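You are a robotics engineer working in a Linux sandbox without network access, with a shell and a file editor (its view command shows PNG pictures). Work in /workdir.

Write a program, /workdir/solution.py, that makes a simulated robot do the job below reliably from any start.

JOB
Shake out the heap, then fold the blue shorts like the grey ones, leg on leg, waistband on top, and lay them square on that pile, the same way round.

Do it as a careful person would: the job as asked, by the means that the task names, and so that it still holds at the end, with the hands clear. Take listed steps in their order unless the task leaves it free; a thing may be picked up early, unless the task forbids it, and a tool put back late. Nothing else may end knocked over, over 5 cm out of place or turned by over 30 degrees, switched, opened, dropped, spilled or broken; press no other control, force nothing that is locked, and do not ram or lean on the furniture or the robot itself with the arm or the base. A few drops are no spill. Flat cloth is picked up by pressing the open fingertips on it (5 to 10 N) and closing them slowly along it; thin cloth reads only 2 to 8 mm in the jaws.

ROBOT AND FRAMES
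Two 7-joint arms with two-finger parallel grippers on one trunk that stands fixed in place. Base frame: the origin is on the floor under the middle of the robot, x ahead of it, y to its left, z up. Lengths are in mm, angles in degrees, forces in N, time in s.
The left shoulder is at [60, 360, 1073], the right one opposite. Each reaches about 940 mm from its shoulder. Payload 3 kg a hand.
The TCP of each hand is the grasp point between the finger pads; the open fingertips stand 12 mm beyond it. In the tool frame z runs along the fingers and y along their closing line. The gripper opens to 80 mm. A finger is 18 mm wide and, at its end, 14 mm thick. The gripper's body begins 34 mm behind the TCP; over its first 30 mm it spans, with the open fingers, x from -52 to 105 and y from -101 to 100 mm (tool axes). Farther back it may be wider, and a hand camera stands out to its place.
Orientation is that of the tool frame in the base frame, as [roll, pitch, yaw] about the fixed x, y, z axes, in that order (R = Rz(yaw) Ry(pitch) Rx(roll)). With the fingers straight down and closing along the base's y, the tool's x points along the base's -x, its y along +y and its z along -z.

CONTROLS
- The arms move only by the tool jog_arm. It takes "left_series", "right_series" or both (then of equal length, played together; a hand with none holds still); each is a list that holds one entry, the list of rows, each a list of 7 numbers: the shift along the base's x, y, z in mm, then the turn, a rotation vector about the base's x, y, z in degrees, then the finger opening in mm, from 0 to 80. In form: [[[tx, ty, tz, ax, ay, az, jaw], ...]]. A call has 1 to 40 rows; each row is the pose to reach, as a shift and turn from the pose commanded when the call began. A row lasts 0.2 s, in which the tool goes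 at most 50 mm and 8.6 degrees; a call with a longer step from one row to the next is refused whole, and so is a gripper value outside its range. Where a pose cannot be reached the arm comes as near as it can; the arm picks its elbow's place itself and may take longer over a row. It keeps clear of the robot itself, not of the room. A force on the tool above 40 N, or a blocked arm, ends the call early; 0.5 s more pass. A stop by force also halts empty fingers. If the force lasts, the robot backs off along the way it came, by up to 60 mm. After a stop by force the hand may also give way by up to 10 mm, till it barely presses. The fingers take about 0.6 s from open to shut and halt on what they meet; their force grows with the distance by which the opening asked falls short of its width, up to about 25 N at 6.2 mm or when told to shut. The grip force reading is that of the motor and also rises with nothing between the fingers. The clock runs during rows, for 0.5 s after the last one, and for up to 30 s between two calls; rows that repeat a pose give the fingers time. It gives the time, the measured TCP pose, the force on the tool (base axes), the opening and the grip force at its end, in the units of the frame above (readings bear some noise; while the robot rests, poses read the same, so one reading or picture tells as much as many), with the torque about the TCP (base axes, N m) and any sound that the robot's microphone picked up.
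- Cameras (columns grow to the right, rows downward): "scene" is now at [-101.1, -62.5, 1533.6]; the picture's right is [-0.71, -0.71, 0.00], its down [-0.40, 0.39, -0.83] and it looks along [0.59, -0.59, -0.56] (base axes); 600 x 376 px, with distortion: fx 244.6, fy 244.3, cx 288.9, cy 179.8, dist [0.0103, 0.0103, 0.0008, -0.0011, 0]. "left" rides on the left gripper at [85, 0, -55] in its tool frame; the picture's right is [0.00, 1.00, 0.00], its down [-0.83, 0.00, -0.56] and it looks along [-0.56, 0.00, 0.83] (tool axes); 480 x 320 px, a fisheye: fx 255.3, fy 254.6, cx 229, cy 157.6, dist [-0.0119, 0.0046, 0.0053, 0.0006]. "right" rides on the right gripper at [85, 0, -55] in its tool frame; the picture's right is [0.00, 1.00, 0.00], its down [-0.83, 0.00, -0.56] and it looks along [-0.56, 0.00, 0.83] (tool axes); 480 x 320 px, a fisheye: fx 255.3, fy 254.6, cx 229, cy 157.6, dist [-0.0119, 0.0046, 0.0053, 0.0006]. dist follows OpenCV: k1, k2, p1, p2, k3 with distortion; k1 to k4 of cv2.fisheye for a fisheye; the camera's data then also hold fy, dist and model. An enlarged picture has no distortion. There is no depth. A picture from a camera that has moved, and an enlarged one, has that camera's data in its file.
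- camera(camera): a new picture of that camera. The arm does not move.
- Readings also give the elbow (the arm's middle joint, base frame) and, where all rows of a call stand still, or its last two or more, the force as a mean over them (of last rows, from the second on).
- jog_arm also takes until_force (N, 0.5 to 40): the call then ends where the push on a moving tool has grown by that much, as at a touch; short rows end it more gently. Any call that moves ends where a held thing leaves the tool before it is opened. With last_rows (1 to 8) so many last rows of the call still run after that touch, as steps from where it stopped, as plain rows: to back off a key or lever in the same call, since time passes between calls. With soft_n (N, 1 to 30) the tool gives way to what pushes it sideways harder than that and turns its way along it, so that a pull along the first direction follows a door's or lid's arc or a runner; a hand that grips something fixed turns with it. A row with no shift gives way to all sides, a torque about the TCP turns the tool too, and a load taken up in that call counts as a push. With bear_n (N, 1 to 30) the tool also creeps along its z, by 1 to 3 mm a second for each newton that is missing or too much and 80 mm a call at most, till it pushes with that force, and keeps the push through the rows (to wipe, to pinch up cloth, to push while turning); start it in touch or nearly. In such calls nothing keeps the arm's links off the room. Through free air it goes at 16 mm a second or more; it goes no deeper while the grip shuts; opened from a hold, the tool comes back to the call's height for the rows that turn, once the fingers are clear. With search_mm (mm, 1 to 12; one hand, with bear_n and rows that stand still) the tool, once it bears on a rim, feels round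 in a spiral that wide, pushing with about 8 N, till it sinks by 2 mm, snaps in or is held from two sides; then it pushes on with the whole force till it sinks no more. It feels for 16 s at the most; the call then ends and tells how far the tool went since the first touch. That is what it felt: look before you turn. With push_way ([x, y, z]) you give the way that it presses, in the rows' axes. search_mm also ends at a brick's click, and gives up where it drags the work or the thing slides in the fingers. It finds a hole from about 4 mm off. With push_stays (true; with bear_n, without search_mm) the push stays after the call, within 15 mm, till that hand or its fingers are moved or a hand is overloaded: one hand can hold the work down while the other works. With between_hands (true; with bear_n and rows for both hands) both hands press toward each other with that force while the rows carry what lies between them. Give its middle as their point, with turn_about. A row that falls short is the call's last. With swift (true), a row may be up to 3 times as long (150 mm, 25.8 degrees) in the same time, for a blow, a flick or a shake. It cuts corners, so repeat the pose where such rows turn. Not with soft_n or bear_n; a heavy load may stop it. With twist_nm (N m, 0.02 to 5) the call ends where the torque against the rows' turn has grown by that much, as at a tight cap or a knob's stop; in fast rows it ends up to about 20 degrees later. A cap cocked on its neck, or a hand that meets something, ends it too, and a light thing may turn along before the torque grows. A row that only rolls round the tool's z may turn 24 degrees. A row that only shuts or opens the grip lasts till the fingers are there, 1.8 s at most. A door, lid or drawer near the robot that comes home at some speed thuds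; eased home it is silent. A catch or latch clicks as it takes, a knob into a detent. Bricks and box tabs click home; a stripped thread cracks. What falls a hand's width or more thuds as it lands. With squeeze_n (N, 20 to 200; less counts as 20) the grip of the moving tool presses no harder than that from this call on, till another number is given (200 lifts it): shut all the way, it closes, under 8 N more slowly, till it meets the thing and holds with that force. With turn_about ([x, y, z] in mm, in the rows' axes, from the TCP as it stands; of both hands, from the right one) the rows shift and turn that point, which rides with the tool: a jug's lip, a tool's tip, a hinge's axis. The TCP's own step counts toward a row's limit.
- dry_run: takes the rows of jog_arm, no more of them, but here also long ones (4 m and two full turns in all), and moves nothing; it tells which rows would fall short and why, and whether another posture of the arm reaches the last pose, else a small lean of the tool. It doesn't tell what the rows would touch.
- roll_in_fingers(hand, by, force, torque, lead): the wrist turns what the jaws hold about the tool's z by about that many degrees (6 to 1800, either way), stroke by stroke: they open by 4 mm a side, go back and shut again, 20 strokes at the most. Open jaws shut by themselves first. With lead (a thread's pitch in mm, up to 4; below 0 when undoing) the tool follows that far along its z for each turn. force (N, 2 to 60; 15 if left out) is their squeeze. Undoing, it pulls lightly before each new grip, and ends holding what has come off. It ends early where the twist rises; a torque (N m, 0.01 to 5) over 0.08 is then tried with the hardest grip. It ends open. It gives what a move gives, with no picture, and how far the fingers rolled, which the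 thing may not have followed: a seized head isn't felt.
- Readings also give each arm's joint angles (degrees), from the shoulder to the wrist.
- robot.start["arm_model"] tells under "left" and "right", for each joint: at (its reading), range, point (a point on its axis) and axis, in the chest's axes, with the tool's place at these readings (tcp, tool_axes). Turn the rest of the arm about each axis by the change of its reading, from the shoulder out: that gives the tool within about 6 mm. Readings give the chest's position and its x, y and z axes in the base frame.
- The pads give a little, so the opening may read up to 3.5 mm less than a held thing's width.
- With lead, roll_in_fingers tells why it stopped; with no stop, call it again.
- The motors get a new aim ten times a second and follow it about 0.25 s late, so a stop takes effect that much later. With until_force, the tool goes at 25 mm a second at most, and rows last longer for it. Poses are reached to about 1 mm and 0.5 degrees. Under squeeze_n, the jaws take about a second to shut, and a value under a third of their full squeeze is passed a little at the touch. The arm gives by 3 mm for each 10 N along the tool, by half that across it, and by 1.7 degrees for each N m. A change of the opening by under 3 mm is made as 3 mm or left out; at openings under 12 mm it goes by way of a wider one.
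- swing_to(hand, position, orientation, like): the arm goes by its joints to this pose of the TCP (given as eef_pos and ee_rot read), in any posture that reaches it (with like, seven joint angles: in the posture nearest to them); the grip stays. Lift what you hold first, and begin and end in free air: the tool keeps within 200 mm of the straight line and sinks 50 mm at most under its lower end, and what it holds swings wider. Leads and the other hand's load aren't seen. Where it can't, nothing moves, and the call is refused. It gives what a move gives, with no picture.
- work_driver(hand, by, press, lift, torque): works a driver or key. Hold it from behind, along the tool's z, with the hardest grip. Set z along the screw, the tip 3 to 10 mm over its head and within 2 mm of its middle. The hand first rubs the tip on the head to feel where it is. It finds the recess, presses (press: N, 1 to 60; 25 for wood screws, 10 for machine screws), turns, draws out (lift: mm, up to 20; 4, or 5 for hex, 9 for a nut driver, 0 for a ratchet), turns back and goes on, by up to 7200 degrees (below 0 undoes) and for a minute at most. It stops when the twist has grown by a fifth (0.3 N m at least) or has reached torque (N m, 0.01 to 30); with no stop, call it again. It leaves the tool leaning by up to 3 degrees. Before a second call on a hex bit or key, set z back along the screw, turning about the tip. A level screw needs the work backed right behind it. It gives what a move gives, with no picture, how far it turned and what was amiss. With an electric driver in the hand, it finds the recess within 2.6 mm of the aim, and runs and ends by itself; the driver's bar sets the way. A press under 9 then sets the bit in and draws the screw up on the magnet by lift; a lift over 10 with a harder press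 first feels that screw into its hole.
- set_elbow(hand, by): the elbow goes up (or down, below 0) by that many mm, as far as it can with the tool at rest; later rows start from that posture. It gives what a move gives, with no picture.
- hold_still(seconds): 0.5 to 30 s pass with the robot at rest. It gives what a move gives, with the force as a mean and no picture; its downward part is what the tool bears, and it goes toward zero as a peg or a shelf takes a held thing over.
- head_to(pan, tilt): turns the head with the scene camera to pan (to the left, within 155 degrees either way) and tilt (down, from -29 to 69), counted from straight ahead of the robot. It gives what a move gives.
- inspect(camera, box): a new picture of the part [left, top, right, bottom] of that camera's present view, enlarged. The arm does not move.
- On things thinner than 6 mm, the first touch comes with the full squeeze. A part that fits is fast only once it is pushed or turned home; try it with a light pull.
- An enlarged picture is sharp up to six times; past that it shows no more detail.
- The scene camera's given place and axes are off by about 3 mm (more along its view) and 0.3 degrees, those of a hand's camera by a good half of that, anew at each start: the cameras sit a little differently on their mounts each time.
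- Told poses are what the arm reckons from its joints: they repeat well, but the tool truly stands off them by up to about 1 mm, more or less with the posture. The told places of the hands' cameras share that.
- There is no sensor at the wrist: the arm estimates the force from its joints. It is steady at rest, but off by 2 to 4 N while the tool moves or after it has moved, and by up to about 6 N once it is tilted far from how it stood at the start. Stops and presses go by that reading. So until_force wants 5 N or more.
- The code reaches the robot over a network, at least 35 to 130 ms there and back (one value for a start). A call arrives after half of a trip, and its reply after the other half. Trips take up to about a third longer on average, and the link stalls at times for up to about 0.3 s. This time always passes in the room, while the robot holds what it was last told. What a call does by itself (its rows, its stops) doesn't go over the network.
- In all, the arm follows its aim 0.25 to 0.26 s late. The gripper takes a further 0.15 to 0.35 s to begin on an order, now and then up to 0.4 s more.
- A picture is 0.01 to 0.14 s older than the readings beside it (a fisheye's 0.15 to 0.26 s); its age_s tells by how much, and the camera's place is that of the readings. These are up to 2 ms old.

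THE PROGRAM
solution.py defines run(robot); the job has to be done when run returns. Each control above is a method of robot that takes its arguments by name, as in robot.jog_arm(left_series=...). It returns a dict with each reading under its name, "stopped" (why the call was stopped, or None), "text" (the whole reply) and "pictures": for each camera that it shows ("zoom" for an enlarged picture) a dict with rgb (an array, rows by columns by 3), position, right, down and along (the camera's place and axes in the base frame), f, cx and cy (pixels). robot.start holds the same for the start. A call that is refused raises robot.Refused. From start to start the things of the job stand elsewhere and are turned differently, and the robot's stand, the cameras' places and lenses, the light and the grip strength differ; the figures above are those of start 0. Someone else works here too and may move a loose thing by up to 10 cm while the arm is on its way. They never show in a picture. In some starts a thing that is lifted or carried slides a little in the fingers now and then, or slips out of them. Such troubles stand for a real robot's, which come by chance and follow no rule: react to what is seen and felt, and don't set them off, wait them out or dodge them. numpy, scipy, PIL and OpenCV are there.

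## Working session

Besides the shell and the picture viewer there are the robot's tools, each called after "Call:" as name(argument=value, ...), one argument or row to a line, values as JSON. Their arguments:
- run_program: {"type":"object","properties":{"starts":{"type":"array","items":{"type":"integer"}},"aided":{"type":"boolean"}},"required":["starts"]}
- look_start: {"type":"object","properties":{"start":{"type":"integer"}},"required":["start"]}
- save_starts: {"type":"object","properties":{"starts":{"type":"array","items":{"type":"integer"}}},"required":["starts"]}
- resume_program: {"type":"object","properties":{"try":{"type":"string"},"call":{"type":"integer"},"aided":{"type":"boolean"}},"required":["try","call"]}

Start 0 reads:
t: 0.0
left_eef_pos: [406.2, -61.5, 1049.9]
left_ee_rot: [-180.0, 0.0, -180.0]
left_contact_force: [0.0, 0.0, 0.0]
left_wrist_torque: [0.0, 0.0, 0.0]
left_width: 80.0
left_gripper_force: 0.2
left_joint angles: [46.6, 0.8, 4.0, 120.7, -0.1, 58.5, 50.7]
left_elbow: [115.0, 293.1, 1388.0]
right_eef_pos: [376.5, -453.1, 1037.4]
right_ee_rot: [180.0, 0.0, 180.0]
right_contact_force: [0.0, 0.0, 0.0]
right_wrist_torque: [0.0, 0.0, 0.0]
right_width: 80.0
right_gripper_force: 0.1
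right_joint angles: [-18.5, -38.0, 2.1, 159.1, 1.5, 58.8, -17.6]
right_elbow: [-61.9, -315.9, 1372.9]
chest position: [0.2, -0.1, 1072.9]
chest axes: [[1.0, 0.0, 0.0], [0.0, 1.0, 0.0], [0.0, 0.0, 1.0]]
head pan, tilt: [-44.8, 33.9]
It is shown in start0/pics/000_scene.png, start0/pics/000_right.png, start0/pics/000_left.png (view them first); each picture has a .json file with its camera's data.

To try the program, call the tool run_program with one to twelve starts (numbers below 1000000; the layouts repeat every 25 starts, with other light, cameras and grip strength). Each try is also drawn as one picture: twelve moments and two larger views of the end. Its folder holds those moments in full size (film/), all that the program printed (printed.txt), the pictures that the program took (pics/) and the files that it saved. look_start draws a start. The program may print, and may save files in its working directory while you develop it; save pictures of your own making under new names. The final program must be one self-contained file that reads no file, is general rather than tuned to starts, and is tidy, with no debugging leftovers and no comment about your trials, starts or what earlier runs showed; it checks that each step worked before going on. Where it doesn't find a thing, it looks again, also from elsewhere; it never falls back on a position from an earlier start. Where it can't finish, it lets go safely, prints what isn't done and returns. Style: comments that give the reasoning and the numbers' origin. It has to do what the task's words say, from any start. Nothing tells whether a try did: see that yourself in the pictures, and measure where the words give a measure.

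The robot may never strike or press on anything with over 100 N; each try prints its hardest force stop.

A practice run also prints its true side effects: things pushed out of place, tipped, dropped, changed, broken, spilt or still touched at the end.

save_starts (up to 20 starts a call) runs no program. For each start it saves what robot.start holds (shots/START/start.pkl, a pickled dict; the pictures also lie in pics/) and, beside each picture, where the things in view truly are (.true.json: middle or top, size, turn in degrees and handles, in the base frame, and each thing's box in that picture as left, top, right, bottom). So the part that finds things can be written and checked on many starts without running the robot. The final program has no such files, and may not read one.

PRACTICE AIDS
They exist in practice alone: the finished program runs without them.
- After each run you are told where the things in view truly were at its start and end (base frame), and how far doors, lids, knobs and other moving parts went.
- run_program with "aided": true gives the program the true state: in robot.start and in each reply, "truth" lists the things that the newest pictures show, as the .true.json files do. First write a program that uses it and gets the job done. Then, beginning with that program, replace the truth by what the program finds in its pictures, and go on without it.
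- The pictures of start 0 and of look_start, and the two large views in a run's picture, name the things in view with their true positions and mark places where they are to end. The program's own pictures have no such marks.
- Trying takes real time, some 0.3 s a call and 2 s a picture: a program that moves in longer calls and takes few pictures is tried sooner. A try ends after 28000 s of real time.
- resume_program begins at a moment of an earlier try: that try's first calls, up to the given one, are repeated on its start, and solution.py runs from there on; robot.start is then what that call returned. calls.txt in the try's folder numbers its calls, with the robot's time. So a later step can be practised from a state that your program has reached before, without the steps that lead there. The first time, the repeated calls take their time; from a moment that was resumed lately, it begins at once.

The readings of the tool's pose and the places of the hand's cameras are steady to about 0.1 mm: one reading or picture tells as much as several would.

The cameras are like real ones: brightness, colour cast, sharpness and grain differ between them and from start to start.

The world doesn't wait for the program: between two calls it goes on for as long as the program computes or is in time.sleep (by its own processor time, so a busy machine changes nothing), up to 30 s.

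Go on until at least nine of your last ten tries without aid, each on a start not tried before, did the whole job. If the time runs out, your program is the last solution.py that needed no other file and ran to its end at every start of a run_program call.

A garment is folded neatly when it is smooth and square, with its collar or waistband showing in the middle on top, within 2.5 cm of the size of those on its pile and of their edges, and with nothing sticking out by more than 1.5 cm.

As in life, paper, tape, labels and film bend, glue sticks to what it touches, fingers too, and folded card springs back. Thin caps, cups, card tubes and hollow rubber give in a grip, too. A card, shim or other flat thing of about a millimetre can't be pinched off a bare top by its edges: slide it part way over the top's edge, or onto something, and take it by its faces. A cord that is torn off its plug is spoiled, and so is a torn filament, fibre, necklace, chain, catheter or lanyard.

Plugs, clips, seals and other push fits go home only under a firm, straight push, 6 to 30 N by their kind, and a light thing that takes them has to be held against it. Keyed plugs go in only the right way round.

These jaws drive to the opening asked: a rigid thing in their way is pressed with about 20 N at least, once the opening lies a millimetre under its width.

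```bash
cd /workdir; ls -laR . | head -50; cat start0/pics/*.json; nproc; free -g; python3 -c "import cv2, numpy, scipy; print(cv2.__version__, numpy.__version__, scipy.__version__)"; pip list 2>/dev/null
```

```text
.:
total 16
drwxr-xr-x  4 agent agent 4096 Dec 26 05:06 .
drwxr-xr-x 22 root  root  4096 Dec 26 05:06 ..
drwxr-xr-x  2 agent agent 4096 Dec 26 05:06 pics
drwxr-xr-x  3 agent agent 4096 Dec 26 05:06 start0

./pics:
total 8
drwxr-xr-x 2 agent agent 4096 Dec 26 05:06 .
drwxr-xr-x 4 agent agent 4096 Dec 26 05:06 ..

./start0:
total 12
drwxr-xr-x 3 agent agent 4096 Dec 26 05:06 .
drwxr-xr-x 4 agent agent 4096 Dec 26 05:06 ..
drwxr-xr-x 2 agent agent 4096 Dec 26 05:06 pics

./start0/pics:
total 736
drwxr-xr-x 2 agent agent   4096 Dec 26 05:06 .
drwxr-xr-x 3 agent agent   4096 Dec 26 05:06 ..
-rw-r--r-- 1 agent agent    267 Jan  1  1970 000_left.json
-rw-r--r-- 1 agent agent 206678 Jan  1  1970 000_left.png
-rw-r--r-- 1 agent agent    269 Jan  1  1970 000_right.json
-rw-r--r-- 1 agent agent 182977 Jan  1  1970 000_right.png
-rw-r--r-- 1 agent agent    276 Jan  1  1970 000_scene.json
-rw-r--r-- 1 agent agent 337521 Jan  1  1970 000_scene.png
{"position": [321.3, -62.4, 1104.6], "right": [0.0001, 1.0, 0.0001], "down": [0.8273, -0.0002, 0.5617], "along": [0.5617, -0.0, -0.8273], "f": 255.3, "cx": 229.0, "cy": 157.6, "fy": 254.6, "dist": [-0.0119, 0.0046, 0.0053, 0.0006], "model": "fisheye", "age_s": 0.167}{"position": [292.3, -453.5, 1091.9], "right": [0.0012, 1.0, -0.0003], "down": [0.8271, -0.0009, 0.562], "along": [0.562, -0.001, -0.8271], "f": 255.3, "cx": 229.0, "cy": 157.6, "fy": 254.6, "dist": [-0.0119, 0.0046, 0.0053, 0.0006], "model": "fisheye", "age_s": 0.172}{"position": [-101.1, -62.5, 1533.6], "right": [-0.7051, -0.7091, 0.0], "down": [-0.3954, 0.3932, -0.8301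], "along": [0.5886, -0.5853, -0.5576], "f": 244.6, "cx": 288.9, "cy": 179.8, "fy": 244.3, "dist": [0.0103, 0.0103, 0.0008, -0.0011, 0], "model": "radial", "age_s": 0.094}2
               total        used        free      shared  buff/cache   available
Mem:               3           0           3           0           0           3
Swap:              0           0           0
4.12.0 2.3.5 1.16.1
```

View /workdir/start0/pics/000_scene.png

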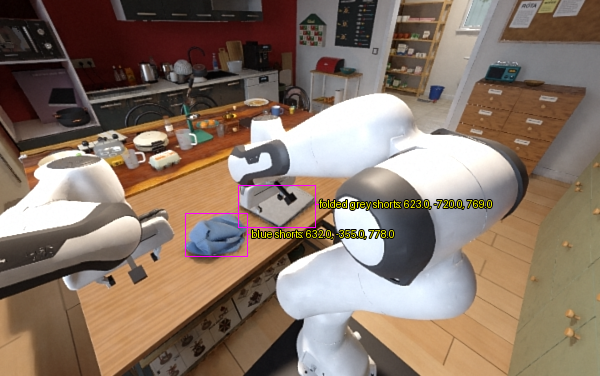

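View /workdir/start0/pics/000_right.png

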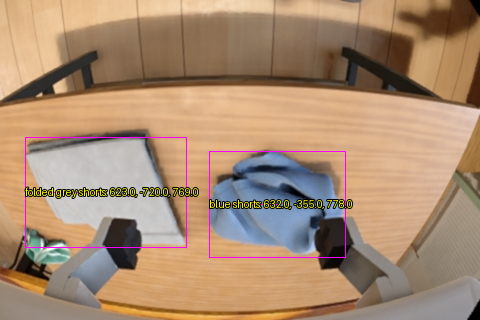

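View /workdir/start0/pics/000_left.png

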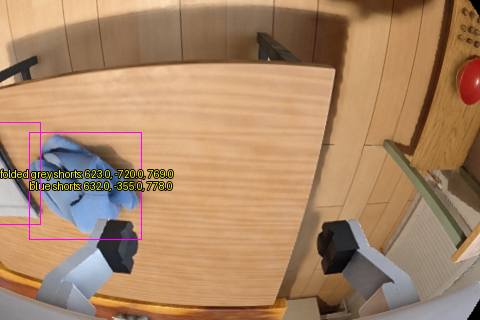

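Call:
save_starts(
  starts=[0,1,2,3,4,5,6,7,8,9,10,11,12],
)

```text
shots/0: start.pkl, pics/000_scene.true.json, pics/000_right.true.json, pics/000_left.true.json
shots/1: start.pkl, pics/000_scene.true.json, pics/000_right.true.json, pics/000_left.true.json
shots/2: start.pkl, pics/000_scene.true.json, pics/000_right.true.json, pics/000_left.true.json
shots/3: start.pkl, pics/000_scene.true.json, pics/000_right.true.json, pics/000_left.true.json
shots/4: start.pkl, pics/000_scene.true.json, pics/000_right.true.json, pics/000_left.true.json
shots/5: start.pkl, pics/000_scene.true.json, pics/000_right.true.json, pics/000_left.true.json
shots/6: start.pkl, pics/000_scene.true.json, pics/000_right.true.json, pics/000_left.true.json
shots/7: start.pkl, pics/000_scene.true.json, pics/000_right.true.json, pics/000_left.true.json
shots/8: start.pkl, pics/000_scene.true.json, pics/000_right.true.json, pics/000_left.true.json
shots/9: start.pkl, pics/000_scene.true.json, pics/000_right.true.json, pics/000_left.true.json
shots/10: start.pkl, pics/000_scene.true.json, pics/000_right.true.json, pics/000_left.true.json
shots/11: start.pkl, pics/000_scene.true.json, pics/000_right.true.json, pics/000_left.true.json
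shots/12: start.pkl, pics/000_scene.true.json, pics/000_right.true.json, pics/000_left.true.json
```

Call:
look_start(
  start=1,
)

```text
t: 0.0
left_eef_pos: [408.1, -45.8, 1061.4]
left_ee_rot: [-180.0, 0.0, -180.0]
left_contact_force: [0.0, 0.0, 0.0]
left_wrist_torque: [0.0, 0.0, 0.0]
left_width: 79.9
left_gripper_force: 0.1
left_joint angles: [46.0, -1.6, 3.4, 122.0, 0.1, 59.7, 49.3]
left_elbow: [108.2, 304.1, 1391.0]
right_eef_pos: [326.3, -431.8, 1084.8]
right_ee_rot: [180.0, -0.1, 180.0]
right_contact_force: [0.0, 0.0, 0.0]
right_wrist_torque: [0.0, 0.0, 0.0]
right_width: 79.9
right_gripper_force: 0.2
right_joint angles: [-3.0, -53.9, -10.4, 160.4, -8.8, 73.3, -6.6]
right_elbow: [-148.0, -363.9, 1325.1]
chest position: [0.1, 0.1, 1073.1]
chest axes: [[1.0, 0.0, 0.0], [0.0, 1.0, 0.0], [0.0, 0.0, 1.0]]
head pan, tilt: [-24.2, 43.4]
pictures: runs/002_start1/pics/000_scene.png, runs/002_start1/pics/000_right.png, runs/002_start1/pics/000_left.png
```

```bash
cd /workdir; for i in 0 1 2 3 4 5 6 7 8 9 10 11 12; do echo $i; cat shots/$i/pics/000_scene.true.json; echo; done; python3 -c "
import pickle
s=pickle.load(open('shots/0/start.pkl','rb'))
for k,v in s.items():
    if k!='pictures': print(k,':',v)
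print(s['pictures']['scene'].keys())
"
```

```text
0
{"time_s": 0.0, "things": [{"name": "blue shorts", "centre": [632.0, -355.0, 778.0], "corners": [[750.0, -423.0, 756.0], [674.0, -243.0, 746.0], [543.0, -286.0, 779.0], [574.0, -481.0, 771.0]], "top_z": 863.0, "own_corners": [[583.0, -344.0, 746.0], [589.0, -461.0, 746.0], [697.0, -476.0, 748.0], [724.0, -326.0, 748.0]], "lies_open": 0.18, "neck": [652.0, -431.0, 746.0], "box": [185, 213, 247, 256]}, {"name": "folded grey shorts", "centre": [623.0, -720.0, 769.0], "size": [317.0, 278.0, 16.0], "yaw": -83.0, "tilt": 0, "foot_top_z": [761.0, 777.0], "box": [238, 185, 315, 227]}]}
1
{"time_s": 0.0, "things": [{"name": "blue shorts", "centre": [632.0, -355.0, 778.0], "corners": [[750.0, -423.0, 756.0], [674.0, -243.0, 746.0], [543.0, -286.0, 779.0], [574.0, -481.0, 771.0]], "top_z": 863.0, "own_corners": [[583.0, -344.0, 746.0], [589.0, -461.0, 746.0], [697.0, -476.0, 748.0], [724.0, -326.0, 748.0]], "lies_open": 0.18, "neck": [652.0, -431.0, 746.0], "box": [260, 162, 323, 202]}]}
2
{"time_s": 0.0, "things": [{"name": "blue shorts", "centre": [632.0, -355.0, 778.0], "corners": [[750.0, -423.0, 756.0], [674.0, -243.0, 746.0], [543.0, -286.0, 779.0], [574.0, -481.0, 771.0]], "top_z": 863.0, "own_corners": [[583.0, -344.0, 746.0], [589.0, -461.0, 746.0], [697.0, -476.0, 748.0], [724.0, -326.0, 748.0]], "lies_open": 0.18, "neck": [652.0, -431.0, 746.0], "box": [269, 156, 345, 206]}, {"name": "folded grey shorts", "centre": [629.0, -800.0, 769.0], "size": [317.0, 278.0, 16.0], "yaw": -81.0, "tilt": 0, "foot_top_z": [761.0, 777.0], "box": [358, 132, 466, 186]}]}
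3
{"time_s": 0.0, "things": [{"name": "blue shorts", "centre": [632.0, -355.0, 778.0], "corners": [[750.0, -423.0, 756.0], [674.0, -243.0, 746.0], [543.0, -286.0, 779.0], [574.0, -481.0, 771.0]], "top_z": 863.0, "own_corners": [[583.0, -344.0, 746.0], [589.0, -461.0, 746.0], [697.0, -476.0, 748.0], [724.0, -326.0, 748.0]], "lies_open": 0.18, "neck": [652.0, -431.0, 746.0], "box": [252, 155, 318, 196]}, {"name": "folded grey shorts", "centre": [632.0, -714.0, 769.0], "size": [317.0, 278.0, 16.0], "yaw": -91.0, "tilt": 0, "foot_top_z": [761.0, 777.0], "box": [311, 132, 402, 179]}, {"name": "folded grey shorts", "centre": [626.0, -720.0, 753.0], "size": [317.0, 278.0, 16.0], "yaw": -93.0, "tilt": 0, "foot_top_z": [745.0, 761.0], "box": [319, 151, 403, 182]}]}
4
{"time_s": 0.0, "things": [{"name": "blue shorts", "centre": [632.0, -355.0, 778.0], "corners": [[750.0, -423.0, 756.0], [674.0, -243.0, 746.0], [543.0, -286.0, 779.0], [574.0, -481.0, 771.0]], "top_z": 863.0, "own_corners": [[583.0, -344.0, 746.0], [589.0, -461.0, 746.0], [697.0, -476.0, 748.0], [724.0, -326.0, 748.0]], "lies_open": 0.18, "neck": [652.0, -431.0, 746.0], "box": [251, 156, 310, 194]}, {"name": "folded grey shorts", "centre": [655.0, -696.0, 769.0], "size": [317.0, 278.0, 16.0], "yaw": -91.0, "tilt": 0, "foot_top_z": [761.0, 777.0], "box": [298, 137, 377, 176]}, {"name": "folded grey shorts", "centre": [649.0, -702.0, 753.0], "size": [317.0, 278.0, 16.0], "yaw": -94.0, "tilt": 0, "foot_top_z": [745.0, 761.0], "box": [306, 152, 378, 178]}]}
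5
{"time_s": 0.0, "things": [{"name": "blue shorts", "centre": [632.0, -355.0, 778.0], "corners": [[750.0, -423.0, 756.0], [674.0, -243.0, 746.0], [543.0, -286.0, 779.0], [574.0, -481.0, 771.0]], "top_z": 863.0, "own_corners": [[583.0, -344.0, 746.0], [589.0, -461.0, 746.0], [697.0, -476.0, 748.0], [724.0, -326.0, 748.0]], "lies_open": 0.18, "neck": [652.0, -431.0, 746.0], "box": [242, 152, 313, 196]}]}
6
{"time_s": 0.0, "things": [{"name": "blue shorts", "centre": [632.0, -355.0, 778.0], "corners": [[750.0, -423.0, 756.0], [674.0, -243.0, 746.0], [543.0, -286.0, 779.0], [574.0, -481.0, 771.0]], "top_z": 863.0, "own_corners": [[583.0, -344.0, 746.0], [589.0, -461.0, 746.0], [697.0, -476.0, 748.0], [724.0, -326.0, 748.0]], "lies_open": 0.18, "neck": [652.0, -431.0, 746.0], "box": [243, 146, 311, 189]}]}
7
{"time_s": 0.0, "things": [{"name": "blue shorts", "centre": [632.0, -355.0, 778.0], "corners": [[750.0, -423.0, 756.0], [674.0, -243.0, 746.0], [543.0, -286.0, 779.0], [574.0, -481.0, 771.0]], "top_z": 863.0, "own_corners": [[583.0, -344.0, 746.0], [589.0, -461.0, 746.0], [697.0, -476.0, 748.0], [724.0, -326.0, 748.0]], "lies_open": 0.18, "neck": [652.0, -431.0, 746.0], "box": [208, 161, 266, 199]}, {"name": "folded grey shorts", "centre": [691.0, -703.0, 769.0], "size": [317.0, 278.0, 16.0], "yaw": -76.0, "tilt": 0, "foot_top_z": [761.0, 777.0], "box": [248, 130, 321, 171]}, {"name": "folded grey shorts", "centre": [687.0, -710.0, 753.0], "size": [317.0, 278.0, 16.0], "yaw": -79.0, "tilt": 0, "foot_top_z": [745.0, 761.0], "box": [249, 145, 322, 173]}]}
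8
{"time_s": 0.0, "things": [{"name": "blue shorts", "centre": [632.0, -355.0, 778.0], "corners": [[750.0, -423.0, 756.0], [674.0, -243.0, 746.0], [543.0, -286.0, 779.0], [574.0, -481.0, 771.0]], "top_z": 863.0, "own_corners": [[583.0, -344.0, 746.0], [589.0, -461.0, 746.0], [697.0, -476.0, 748.0], [724.0, -326.0, 748.0]], "lies_open": 0.18, "neck": [652.0, -431.0, 746.0], "box": [257, 162, 315, 199]}, {"name": "folded grey shorts", "centre": [612.0, -717.0, 769.0], "size": [317.0, 278.0, 16.0], "yaw": -77.0, "tilt": 0, "foot_top_z": [761.0, 777.0], "box": [311, 149, 391, 189]}]}
9
{"time_s": 0.0, "things": [{"name": "blue shorts", "centre": [632.0, -355.0, 778.0], "corners": [[750.0, -423.0, 756.0], [674.0, -243.0, 746.0], [543.0, -286.0, 779.0], [574.0, -481.0, 771.0]], "top_z": 863.0, "own_corners": [[583.0, -344.0, 746.0], [589.0, -461.0, 746.0], [697.0, -476.0, 748.0], [724.0, -326.0, 748.0]], "lies_open": 0.18, "neck": [652.0, -431.0, 746.0], "box": [238, 141, 310, 186]}]}
10
{"time_s": 0.0, "things": [{"name": "blue shorts", "centre": [632.0, -355.0, 778.0], "corners": [[750.0, -423.0, 756.0], [674.0, -243.0, 746.0], [543.0, -286.0, 779.0], [574.0, -481.0, 771.0]], "top_z": 863.0, "own_corners": [[583.0, -344.0, 746.0], [589.0, -461.0, 746.0], [697.0, -476.0, 748.0], [724.0, -326.0, 748.0]], "lies_open": 0.18, "neck": [652.0, -431.0, 746.0], "box": [257, 158, 314, 193]}]}
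11
{"time_s": 0.0, "things": [{"name": "blue shorts", "centre": [632.0, -355.0, 778.0], "corners": [[750.0, -423.0, 756.0], [674.0, -243.0, 746.0], [543.0, -286.0, 779.0], [574.0, -481.0, 771.0]], "top_z": 863.0, "own_corners": [[583.0, -344.0, 746.0], [589.0, -461.0, 746.0], [697.0, -476.0, 748.0], [724.0, -326.0, 748.0]], "lies_open": 0.18, "neck": [652.0, -431.0, 746.0], "box": [270, 154, 338, 199]}]}
12
{"time_s": 0.0, "things": [{"name": "blue shorts", "centre": [632.0, -355.0, 778.0], "corners": [[750.0, -423.0, 756.0], [674.0, -243.0, 746.0], [543.0, -286.0, 779.0], [574.0, -481.0, 771.0]], "top_z": 863.0, "own_corners": [[583.0, -344.0, 746.0], [589.0, -461.0, 746.0], [697.0, -476.0, 748.0], [724.0, -326.0, 748.0]], "lies_open": 0.18, "neck": [652.0, -431.0, 746.0], "box": [241, 153, 316, 201]}, {"name": "folded grey shorts", "centre": [612.0, -820.0, 769.0], "size": [317.0, 278.0, 16.0], "yaw": -89.0, "tilt": 0, "foot_top_z": [761.0, 777.0], "box": [333, 122, 435, 174]}]}
stopped : None
text : t: 0.0
left_eef_pos: [406.2, -61.5, 1049.9]
left_ee_rot: [-180.0, 0.0, -180.0]
left_contact_force: [0.0, 0.0, 0.0]
left_wrist_torque: [0.0, 0.0, 0.0]
left_width: 80.0
left_gripper_force: 0.2
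left_joint angles: [46.6, 0.8, 4.0, 120.7, -0.1, 58.5, 50.7]
left_elbow: [115.0, 293.1, 1388.0]
right_eef_pos: [376.5, -453.1, 1037.4]
right_ee_rot: [180.0, 0.0, 180.0]
right_contact_force: [0.0, 0.0, 0.0]
right_wrist_torque: [0.0, 0.0, 0.0]
right_width: 80.0
right_gripper_force: 0.1
right_joint angles: [-18.5, -38.0, 2.1, 159.1, 1.5, 58.8, -17.6]
right_elbow: [-61.9, -315.9, 1372.9]
chest position: [0.2, -0.1, 1072.9]
chest axes: [[1.0, 0.0, 0.0], [0.0, 1.0, 0.0], [0.0, 0.0, 1.0]]
head pan, tilt: [-44.8, 33.9]
t : 0.0
left_eef_pos : [406.2, -61.5, 1049.9]
left_ee_rot : [-180.0, 0.0, -180.0]
left_contact_force : [0.0, 0.0, 0.0]
left_wrist_torque : [0.0, 0.0, 0.0]
left_width : 80.0
left_gripper_force : 0.2
left_joint angles : [46.6, 0.8, 4.0, 120.7, -0.1, 58.5, 50.7]
left_elbow : [115.0, 293.1, 1388.0]
right_eef_pos : [376.5, -453.1, 1037.4]
right_ee_rot : [180.0, 0.0, 180.0]
right_contact_force : [0.0, 0.0, 0.0]
right_wrist_torque : [0.0, 0.0, 0.0]
right_width : 80.0
right_gripper_force : 0.1
right_joint angles : [-18.5, -38.0, 2.1, 159.1, 1.5, 58.8, -17.6]
right_elbow : [-61.9, -315.9, 1372.9]
chest position : [0.2, -0.1, 1072.9]
chest axes : [[1.0, 0.0, 0.0], [0.0, 1.0, 0.0], [0.0, 0.0, 1.0]]
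head pan, tilt : [-44.8, 33.9]
arm_model : {'left': {'at': [46.63, 0.83, 4.0, 120.74, -0.05, 58.46, 50.7], 'range': [[-164.0, 164.0], [-99.0, 99.0], [-164.0, 164.0], [6.0, 174.0], [-164.0, 164.0], [-33.0, 179.0], [-209.0, 119.0]], 'point': [[60.0, 360.0, 0.0], [60.0, 360.0, 0.0], [63.1, 356.7, 316.0], [115.5, 292.9, 314.8], [350.3, 6.5, 184.0], [350.3, 6.5, 184.0], [406.0, -61.5, 77.0]], 'axis': [[0.0, 0.0, -1.0], [0.7269, 0.6867, 0.0], [-0.01, 0.0105, -0.9999], [0.7731, 0.6343, -0.001], [-0.54, 0.659, 0.5236], [0.7734, 0.634, -0.0002], [0.0005, -0.0003, 1.0]], 'slides': [False, False, False, False, False, False, False], 'tcp': [406.0, -61.5, -23.0], 'tool_axes': [[-1.0, -0.0007, 0.0005], [-0.0007, 1.0, 0.0003], [-0.0005, 0.0003, -1.0]]}, 'right': {'at': [-18.53, -37.96, 2.14, 159.12, 1.52, 58.82, -17.63], 'range': [[-164.0, 164.0], [-99.0, 99.0], [-164.0, 164.0], [6.0, 174.0], [-164.0, 164.0], [-33.0, 179.0], [-209.0, 119.0]], 'point': [[60.0, -360.0, 0.0], [60.0, -360.0, 0.0], [-124.3, -298.2, 249.2], [-61.7, -316.0, 299.9], [292.8, -426.4, 171.6], [292.8, -426.4, 171.6], [376.6, -453.1, 64.6]], 'axis': [[0.0, 0.0, 1.0], [0.3178, 0.9481, 0.0], [-0.5832, 0.1955, 0.7885], [0.2897, 0.9568, -0.0229], [0.8153, -0.2593, -0.5177], [0.3029, 0.953, -0.0003], [-0.0001, -0.0002, -1.0]], 'slides': [False, False, False, False, False, False, False], 'tcp': [376.6, -453.1, -35.4], 'tool_axes': [[-1.0, 0.0001, 0.0001], [0.0001, 1.0, -0.0002], [-0.0001, -0.0002, -1.0]]}}
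dict_keys(['position', 'right', 'down', 'along', 'f', 'cx', 'cy', 'fy', 'dist', 'model', 'age_s', 'rgb'])
```

Call:
save_starts(
  starts=[13,14,15,16,17,18,19,20,21,22,23,24],
)

```text
shots/13: start.pkl, pics/000_scene.true.json, pics/000_right.true.json, pics/000_left.true.json
shots/14: start.pkl, pics/000_scene.true.json, pics/000_right.true.json, pics/000_left.true.json
shots/15: start.pkl, pics/000_scene.true.json, pics/000_right.true.json, pics/000_left.true.json
shots/16: start.pkl, pics/000_scene.true.json, pics/000_right.true.json, pics/000_left.true.json
shots/17: start.pkl, pics/000_scene.true.json, pics/000_right.true.json, pics/000_left.true.json
shots/18: start.pkl, pics/000_scene.true.json, pics/000_right.true.json, pics/000_left.true.json
shots/19: start.pkl, pics/000_scene.true.json, pics/000_right.true.json, pics/000_left.true.json
shots/20: start.pkl, pics/000_scene.true.json, pics/000_right.true.json, pics/000_left.true.json
shots/21: start.pkl, pics/000_scene.true.json, pics/000_right.true.json, pics/000_left.true.json
shots/22: start.pkl, pics/000_scene.true.json, pics/000_right.true.json, pics/000_left.true.json
shots/23: start.pkl, pics/000_scene.true.json, pics/000_right.true.json, pics/000_left.true.json
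shots/24: start.pkl, pics/000_scene.true.json, pics/000_right.true.json, pics/000_left.true.json
```

View /workdir/runs/002_start1/pics/000_scene.png

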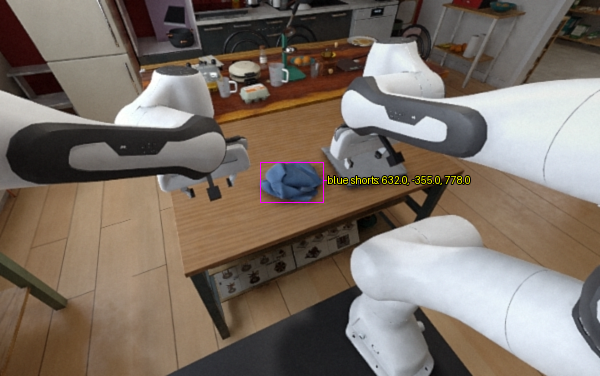

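```bash
cd /workdir; python3 -c "
import pickle,json,cv2,numpy as np
ims=[];ims2=[]
for i in range(25):
    s=pickle.load(open(f'shots/{i}/start.pkl','rb'))
    th={}
    for c in ['scene','left','right']:
        for t in json.load(open(f'shots/{i}/pics/000_{c}.true.json'))['things']:
            t.pop('box'); th[json.dumps(t)]=t
    print(i, s['left_eef_pos'], s['right_eef_pos'], s['head pan, tilt'], s['chest position'])
    for t in th.values():
        if t['name']=='blue shorts': print('   blue',t['centre'],t['own_corners'],t['lies_open'],t['neck'])
        else: print('   ',t)
    ims.append(cv2.resize(s['pictures']['scene']['rgb'],(400,250)))
    ims2.append(cv2.resize(s['pictures']['right']['rgb'],(390,260)))
def mont(ims,n): return np.vstack([np.hstack(ims[i:i+n]) for i in range(0,len(ims),n)])
cv2.imwrite('m_scene.png',mont(ims,5)[:,:,::-1]);cv2.imwrite('m_right.png',mont(ims2,5)[:,:,::-1])
"
```

```text
0 [406.2, -61.5, 1049.9] [376.5, -453.1, 1037.4] [-44.8, 33.9] [0.2, -0.1, 1072.9]
   blue [632.0, -355.0, 778.0] [[583.0, -344.0, 746.0], [589.0, -461.0, 746.0], [697.0, -476.0, 748.0], [724.0, -326.0, 748.0]] 0.18 [652.0, -431.0, 746.0]
    {'name': 'folded grey shorts', 'centre': [623.0, -720.0, 769.0], 'size': [317.0, 278.0, 16.0], 'yaw': -83.0, 'tilt': 0, 'foot_top_z': [761.0, 777.0]}
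1 [408.1, -45.8, 1061.4] [326.3, -431.8, 1084.8] [-24.2, 43.4] [0.1, 0.1, 1073.1]
   blue [632.0, -355.0, 778.0] [[583.0, -344.0, 746.0], [589.0, -461.0, 746.0], [697.0, -476.0, 748.0], [724.0, -326.0, 748.0]] 0.18 [652.0, -431.0, 746.0]
2 [476.6, -90.1, 1088.6] [466.0, -482.9, 1044.6] [-20.7, 43.7] [-0.1, -0.1, 1073.0]
   blue [632.0, -355.0, 778.0] [[583.0, -344.0, 746.0], [589.0, -461.0, 746.0], [697.0, -476.0, 748.0], [724.0, -326.0, 748.0]] 0.18 [652.0, -431.0, 746.0]
    {'name': 'folded grey shorts', 'centre': [629.0, -800.0, 769.0], 'size': [317.0, 278.0, 16.0], 'yaw': -81.0, 'tilt': 0, 'foot_top_z': [761.0, 777.0]}
3 [562.7, -110.7, 1084.5] [371.9, -554.2, 1086.7] [-25.6, 44.6] [0.0, 0.1, 1072.9]
   blue [632.0, -355.0, 778.0] [[583.0, -344.0, 746.0], [589.0, -461.0, 746.0], [697.0, -476.0, 748.0], [724.0, -326.0, 748.0]] 0.18 [652.0, -431.0, 746.0]
    {'name': 'folded grey shorts', 'centre': [632.0, -714.0, 769.0], 'size': [317.0, 278.0, 16.0], 'yaw': -91.0, 'tilt': 0, 'foot_top_z': [761.0, 777.0]}
    {'name': 'folded grey shorts', 'centre': [626.0, -720.0, 753.0], 'size': [317.0, 278.0, 16.0], 'yaw': -93.0, 'tilt': 0, 'foot_top_z': [745.0, 761.0]}
4 [483.6, -37.3, 1034.5] [410.7, -480.8, 1042.2] [-27.4, 44.8] [0.1, 0.2, 1073.0]
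   blue [632.0, -355.0, 778.0] [[583.0, -344.0, 746.0], [589.0, -461.0, 746.0], [697.0, -476.0, 748.0], [724.0, -326.0, 748.0]] 0.18 [652.0, -431.0, 746.0]
    {'name': 'folded grey shorts', 'centre': [655.0, -696.0, 769.0], 'size': [317.0, 278.0, 16.0], 'yaw': -91.0, 'tilt': 0, 'foot_top_z': [761.0, 777.0]}
    {'name': 'folded grey shorts', 'centre': [649.0, -702.0, 753.0], 'size': [317.0, 278.0, 16.0], 'yaw': -94.0, 'tilt': 0, 'foot_top_z': [745.0, 761.0]}
5 [483.5, -41.5, 1038.7] [318.9, -420.6, 1092.2] [-27.5, 44.4] [0.1, -0.1, 1073.1]
   blue [632.0, -355.0, 778.0] [[583.0, -344.0, 746.0], [589.0, -461.0, 746.0], [697.0, -476.0, 748.0], [724.0, -326.0, 748.0]] 0.18 [652.0, -431.0, 746.0]
6 [475.7, -94.2, 1099.5] [341.6, -382.8, 1054.7] [-27.3, 46.0] [-0.1, 0.0, 1073.0]
   blue [632.0, -355.0, 778.0] [[583.0, -344.0, 746.0], [589.0, -461.0, 746.0], [697.0, -476.0, 748.0], [724.0, -326.0, 748.0]] 0.18 [652.0, -431.0, 746.0]
7 [479.3, -76.1, 1055.6] [446.4, -527.6, 1053.8] [-40.0, 44.3] [0.0, 0.0, 1073.2]
   blue [632.0, -355.0, 778.0] [[583.0, -344.0, 746.0], [589.0, -461.0, 746.0], [697.0, -476.0, 748.0], [724.0, -326.0, 748.0]] 0.18 [652.0, -431.0, 746.0]
    {'name': 'folded grey shorts', 'centre': [691.0, -703.0, 769.0], 'size': [317.0, 278.0, 16.0], 'yaw': -76.0, 'tilt': 0, 'foot_top_z': [761.0, 777.0]}
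    {'name': 'folded grey shorts', 'centre': [687.0, -710.0, 753.0], 'size': [317.0, 278.0, 16.0], 'yaw': -79.0, 'tilt': 0, 'foot_top_z': [745.0, 761.0]}
8 [404.7, -69.0, 1103.1] [343.6, -481.3, 1043.1] [-25.0, 43.4] [0.0, -0.0, 1073.0]
   blue [632.0, -355.0, 778.0] [[583.0, -344.0, 746.0], [589.0, -461.0, 746.0], [697.0, -476.0, 748.0], [724.0, -326.0, 748.0]] 0.18 [652.0, -431.0, 746.0]
    {'name': 'folded grey shorts', 'centre': [612.0, -717.0, 769.0], 'size': [317.0, 278.0, 16.0], 'yaw': -77.0, 'tilt': 0, 'foot_top_z': [761.0, 777.0]}
9 [611.4, -23.6, 1104.3] [359.0, -425.6, 1015.4] [-28.2, 46.4] [0.1, 0.0, 1073.0]
   blue [632.0, -355.0, 778.0] [[583.0, -344.0, 746.0], [589.0, -461.0, 746.0], [697.0, -476.0, 748.0], [724.0, -326.0, 748.0]] 0.18 [652.0, -431.0, 746.0]
10 [408.8, -42.5, 1080.4] [365.6, -423.5, 1102.4] [-25.8, 45.1] [0.0, -0.0, 1072.9]
   blue [632.0, -355.0, 778.0] [[583.0, -344.0, 746.0], [589.0, -461.0, 746.0], [697.0, -476.0, 748.0], [724.0, -326.0, 748.0]] 0.18 [652.0, -431.0, 746.0]
11 [575.0, -26.4, 1088.9] [327.0, -424.7, 1074.3] [-20.8, 44.2] [0.2, -0.1, 1073.0]
   blue [632.0, -355.0, 778.0] [[583.0, -344.0, 746.0], [589.0, -461.0, 746.0], [697.0, -476.0, 748.0], [724.0, -326.0, 748.0]] 0.18 [652.0, -431.0, 746.0]
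12 [409.0, -35.7, 1072.2] [421.6, -509.6, 1042.1] [-27.0, 44.2] [0.2, -0.2, 1073.1]
   blue [632.0, -355.0, 778.0] [[583.0, -344.0, 746.0], [589.0, -461.0, 746.0], [697.0, -476.0, 748.0], [724.0, -326.0, 748.0]] 0.18 [652.0, -431.0, 746.0]
    {'name': 'folded grey shorts', 'centre': [612.0, -820.0, 769.0], 'size': [317.0, 278.0, 16.0], 'yaw': -89.0, 'tilt': 0, 'foot_top_z': [761.0, 777.0]}
13 [544.6, -108.3, 1058.4] [378.8, -425.0, 1093.0] [-29.0, 46.2] [0.2, -0.1, 1073.0]
   blue [632.0, -355.0, 778.0] [[583.0, -344.0, 746.0], [589.0, -461.0, 746.0], [697.0, -476.0, 748.0], [724.0, -326.0, 748.0]] 0.18 [652.0, -431.0, 746.0]
14 [408.5, -35.0, 1077.1] [376.5, -573.0, 1110.2] [-20.3, 43.8] [0.1, -0.0, 1073.0]
   blue [632.0, -355.0, 778.0] [[583.0, -344.0, 746.0], [589.0, -461.0, 746.0], [697.0, -476.0, 748.0], [724.0, -326.0, 748.0]] 0.18 [652.0, -431.0, 746.0]
15 [482.6, -53.7, 1022.6] [428.0, -517.8, 1018.7] [-22.6, 44.1] [0.0, 0.2, 1072.9]
   blue [632.0, -355.0, 778.0] [[583.0, -344.0, 746.0], [589.0, -461.0, 746.0], [697.0, -476.0, 748.0], [724.0, -326.0, 748.0]] 0.18 [652.0, -431.0, 746.0]
    {'name': 'folded grey shorts', 'centre': [603.0, -800.0, 769.0], 'size': [317.0, 278.0, 16.0], 'yaw': -87.0, 'tilt': 0, 'foot_top_z': [761.0, 777.0]}
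    {'name': 'folded grey shorts', 'centre': [598.0, -806.0, 753.0], 'size': [317.0, 278.0, 16.0], 'yaw': -90.0, 'tilt': 0, 'foot_top_z': [745.0, 761.0]}
16 [485.3, -21.9, 1040.3] [378.8, -555.1, 1057.9] [-25.1, 43.8] [-0.1, -0.1, 1073.1]
   blue [632.0, -355.0, 778.0] [[583.0, -344.0, 746.0], [589.0, -461.0, 746.0], [697.0, -476.0, 748.0], [724.0, -326.0, 748.0]] 0.18 [652.0, -431.0, 746.0]
    {'name': 'folded grey shorts', 'centre': [603.0, -739.0, 769.0], 'size': [317.0, 278.0, 16.0], 'yaw': -91.0, 'tilt': 0, 'foot_top_z': [761.0, 777.0]}
    {'name': 'folded grey shorts', 'centre': [598.0, -745.0, 753.0], 'size': [317.0, 278.0, 16.0], 'yaw': -94.0, 'tilt': 0, 'foot_top_z': [745.0, 761.0]}
17 [405.0, -66.5, 1072.8] [469.4, -504.1, 1053.6] [-21.7, 44.3] [-0.1, -0.0, 1073.0]
   blue [632.0, -355.0, 778.0] [[583.0, -344.0, 746.0], [589.0, -461.0, 746.0], [697.0, -476.0, 748.0], [724.0, -326.0, 748.0]] 0.18 [652.0, -431.0, 746.0]
    {'name': 'folded grey shorts', 'centre': [669.0, -692.0, 769.0], 'size': [317.0, 278.0, 16.0], 'yaw': -79.0, 'tilt': 0, 'foot_top_z': [761.0, 777.0]}
    {'name': 'folded grey shorts', 'centre': [665.0, -699.0, 753.0], 'size': [317.0, 278.0, 16.0], 'yaw': -82.0, 'tilt': 0, 'foot_top_z': [745.0, 761.0]}
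18 [484.5, -17.2, 1054.9] [360.5, -378.3, 1107.8] [-23.8, 44.2] [-0.1, 0.2, 1072.9]
   blue [632.0, -355.0, 778.0] [[583.0, -344.0, 746.0], [589.0, -461.0, 746.0], [697.0, -476.0, 748.0], [724.0, -326.0, 748.0]] 0.18 [652.0, -431.0, 746.0]
19 [481.8, -59.6, 1045.1] [396.6, -444.4, 1040.2] [-23.7, 43.8] [0.1, 0.1, 1072.9]
   blue [632.0, -355.0, 778.0] [[583.0, -344.0, 746.0], [589.0, -461.0, 746.0], [697.0, -476.0, 748.0], [724.0, -326.0, 748.0]] 0.18 [652.0, -431.0, 746.0]
    {'name': 'folded grey shorts', 'centre': [576.0, -721.0, 769.0], 'size': [317.0, 278.0, 16.0], 'yaw': -87.0, 'tilt': 0, 'foot_top_z': [761.0, 777.0]}
    {'name': 'folded grey shorts', 'centre': [570.0, -728.0, 753.0], 'size': [317.0, 278.0, 16.0], 'yaw': -90.0, 'tilt': 0, 'foot_top_z': [745.0, 761.0]}
20 [637.4, -12.4, 1057.3] [383.6, -442.4, 1016.2] [-22.6, 44.1] [0.1, -0.1, 1073.1]
   blue [632.0, -355.0, 778.0] [[583.0, -344.0, 746.0], [589.0, -461.0, 746.0], [697.0, -476.0, 748.0], [724.0, -326.0, 748.0]] 0.18 [652.0, -431.0, 746.0]
21 [481.2, -61.3, 1031.3] [354.0, -512.2, 1052.9] [-20.0, 43.8] [-0.0, 0.1, 1073.0]
   blue [632.0, -355.0, 778.0] [[583.0, -344.0, 746.0], [589.0, -461.0, 746.0], [697.0, -476.0, 748.0], [724.0, -326.0, 748.0]] 0.18 [652.0, -431.0, 746.0]
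    {'name': 'folded grey shorts', 'centre': [634.0, -696.0, 769.0], 'size': [317.0, 278.0, 16.0], 'yaw': -87.0, 'tilt': 0, 'foot_top_z': [761.0, 777.0]}
    {'name': 'folded grey shorts', 'centre': [629.0, -702.0, 753.0], 'size': [317.0, 278.0, 16.0], 'yaw': -90.0, 'tilt': 0, 'foot_top_z': [745.0, 761.0]}
22 [405.5, -64.6, 1095.6] [355.1, -387.6, 1052.2] [-23.5, 44.0] [-0.1, 0.0, 1073.1]
   blue [632.0, -355.0, 778.0] [[583.0, -344.0, 746.0], [589.0, -461.0, 746.0], [697.0, -476.0, 748.0], [724.0, -326.0, 748.0]] 0.18 [652.0, -431.0, 746.0]
23 [407.2, -52.3, 1054.6] [402.0, -520.9, 1091.0] [-23.3, 44.3] [0.0, -0.0, 1072.9]
   blue [632.0, -355.0, 778.0] [[583.0, -344.0, 746.0], [589.0, -461.0, 746.0], [697.0, -476.0, 748.0], [724.0, -326.0, 748.0]] 0.18 [652.0, -431.0, 746.0]
24 [582.8, -116.1, 1016.2] [391.2, -520.3, 1049.1] [-20.4, 44.1] [0.0, 0.0, 1072.9]
   blue [632.0, -355.0, 778.0] [[583.0, -344.0, 746.0], [589.0, -461.0, 746.0], [697.0, -476.0, 748.0], [724.0, -326.0, 748.0]] 0.18 [652.0, -431.0, 746.0]
    {'name': 'folded grey shorts', 'centre': [637.0, -782.0, 769.0], 'size': [317.0, 278.0, 16.0], 'yaw': -94.0, 'tilt': 0, 'foot_top_z': [761.0, 777.0]}
```

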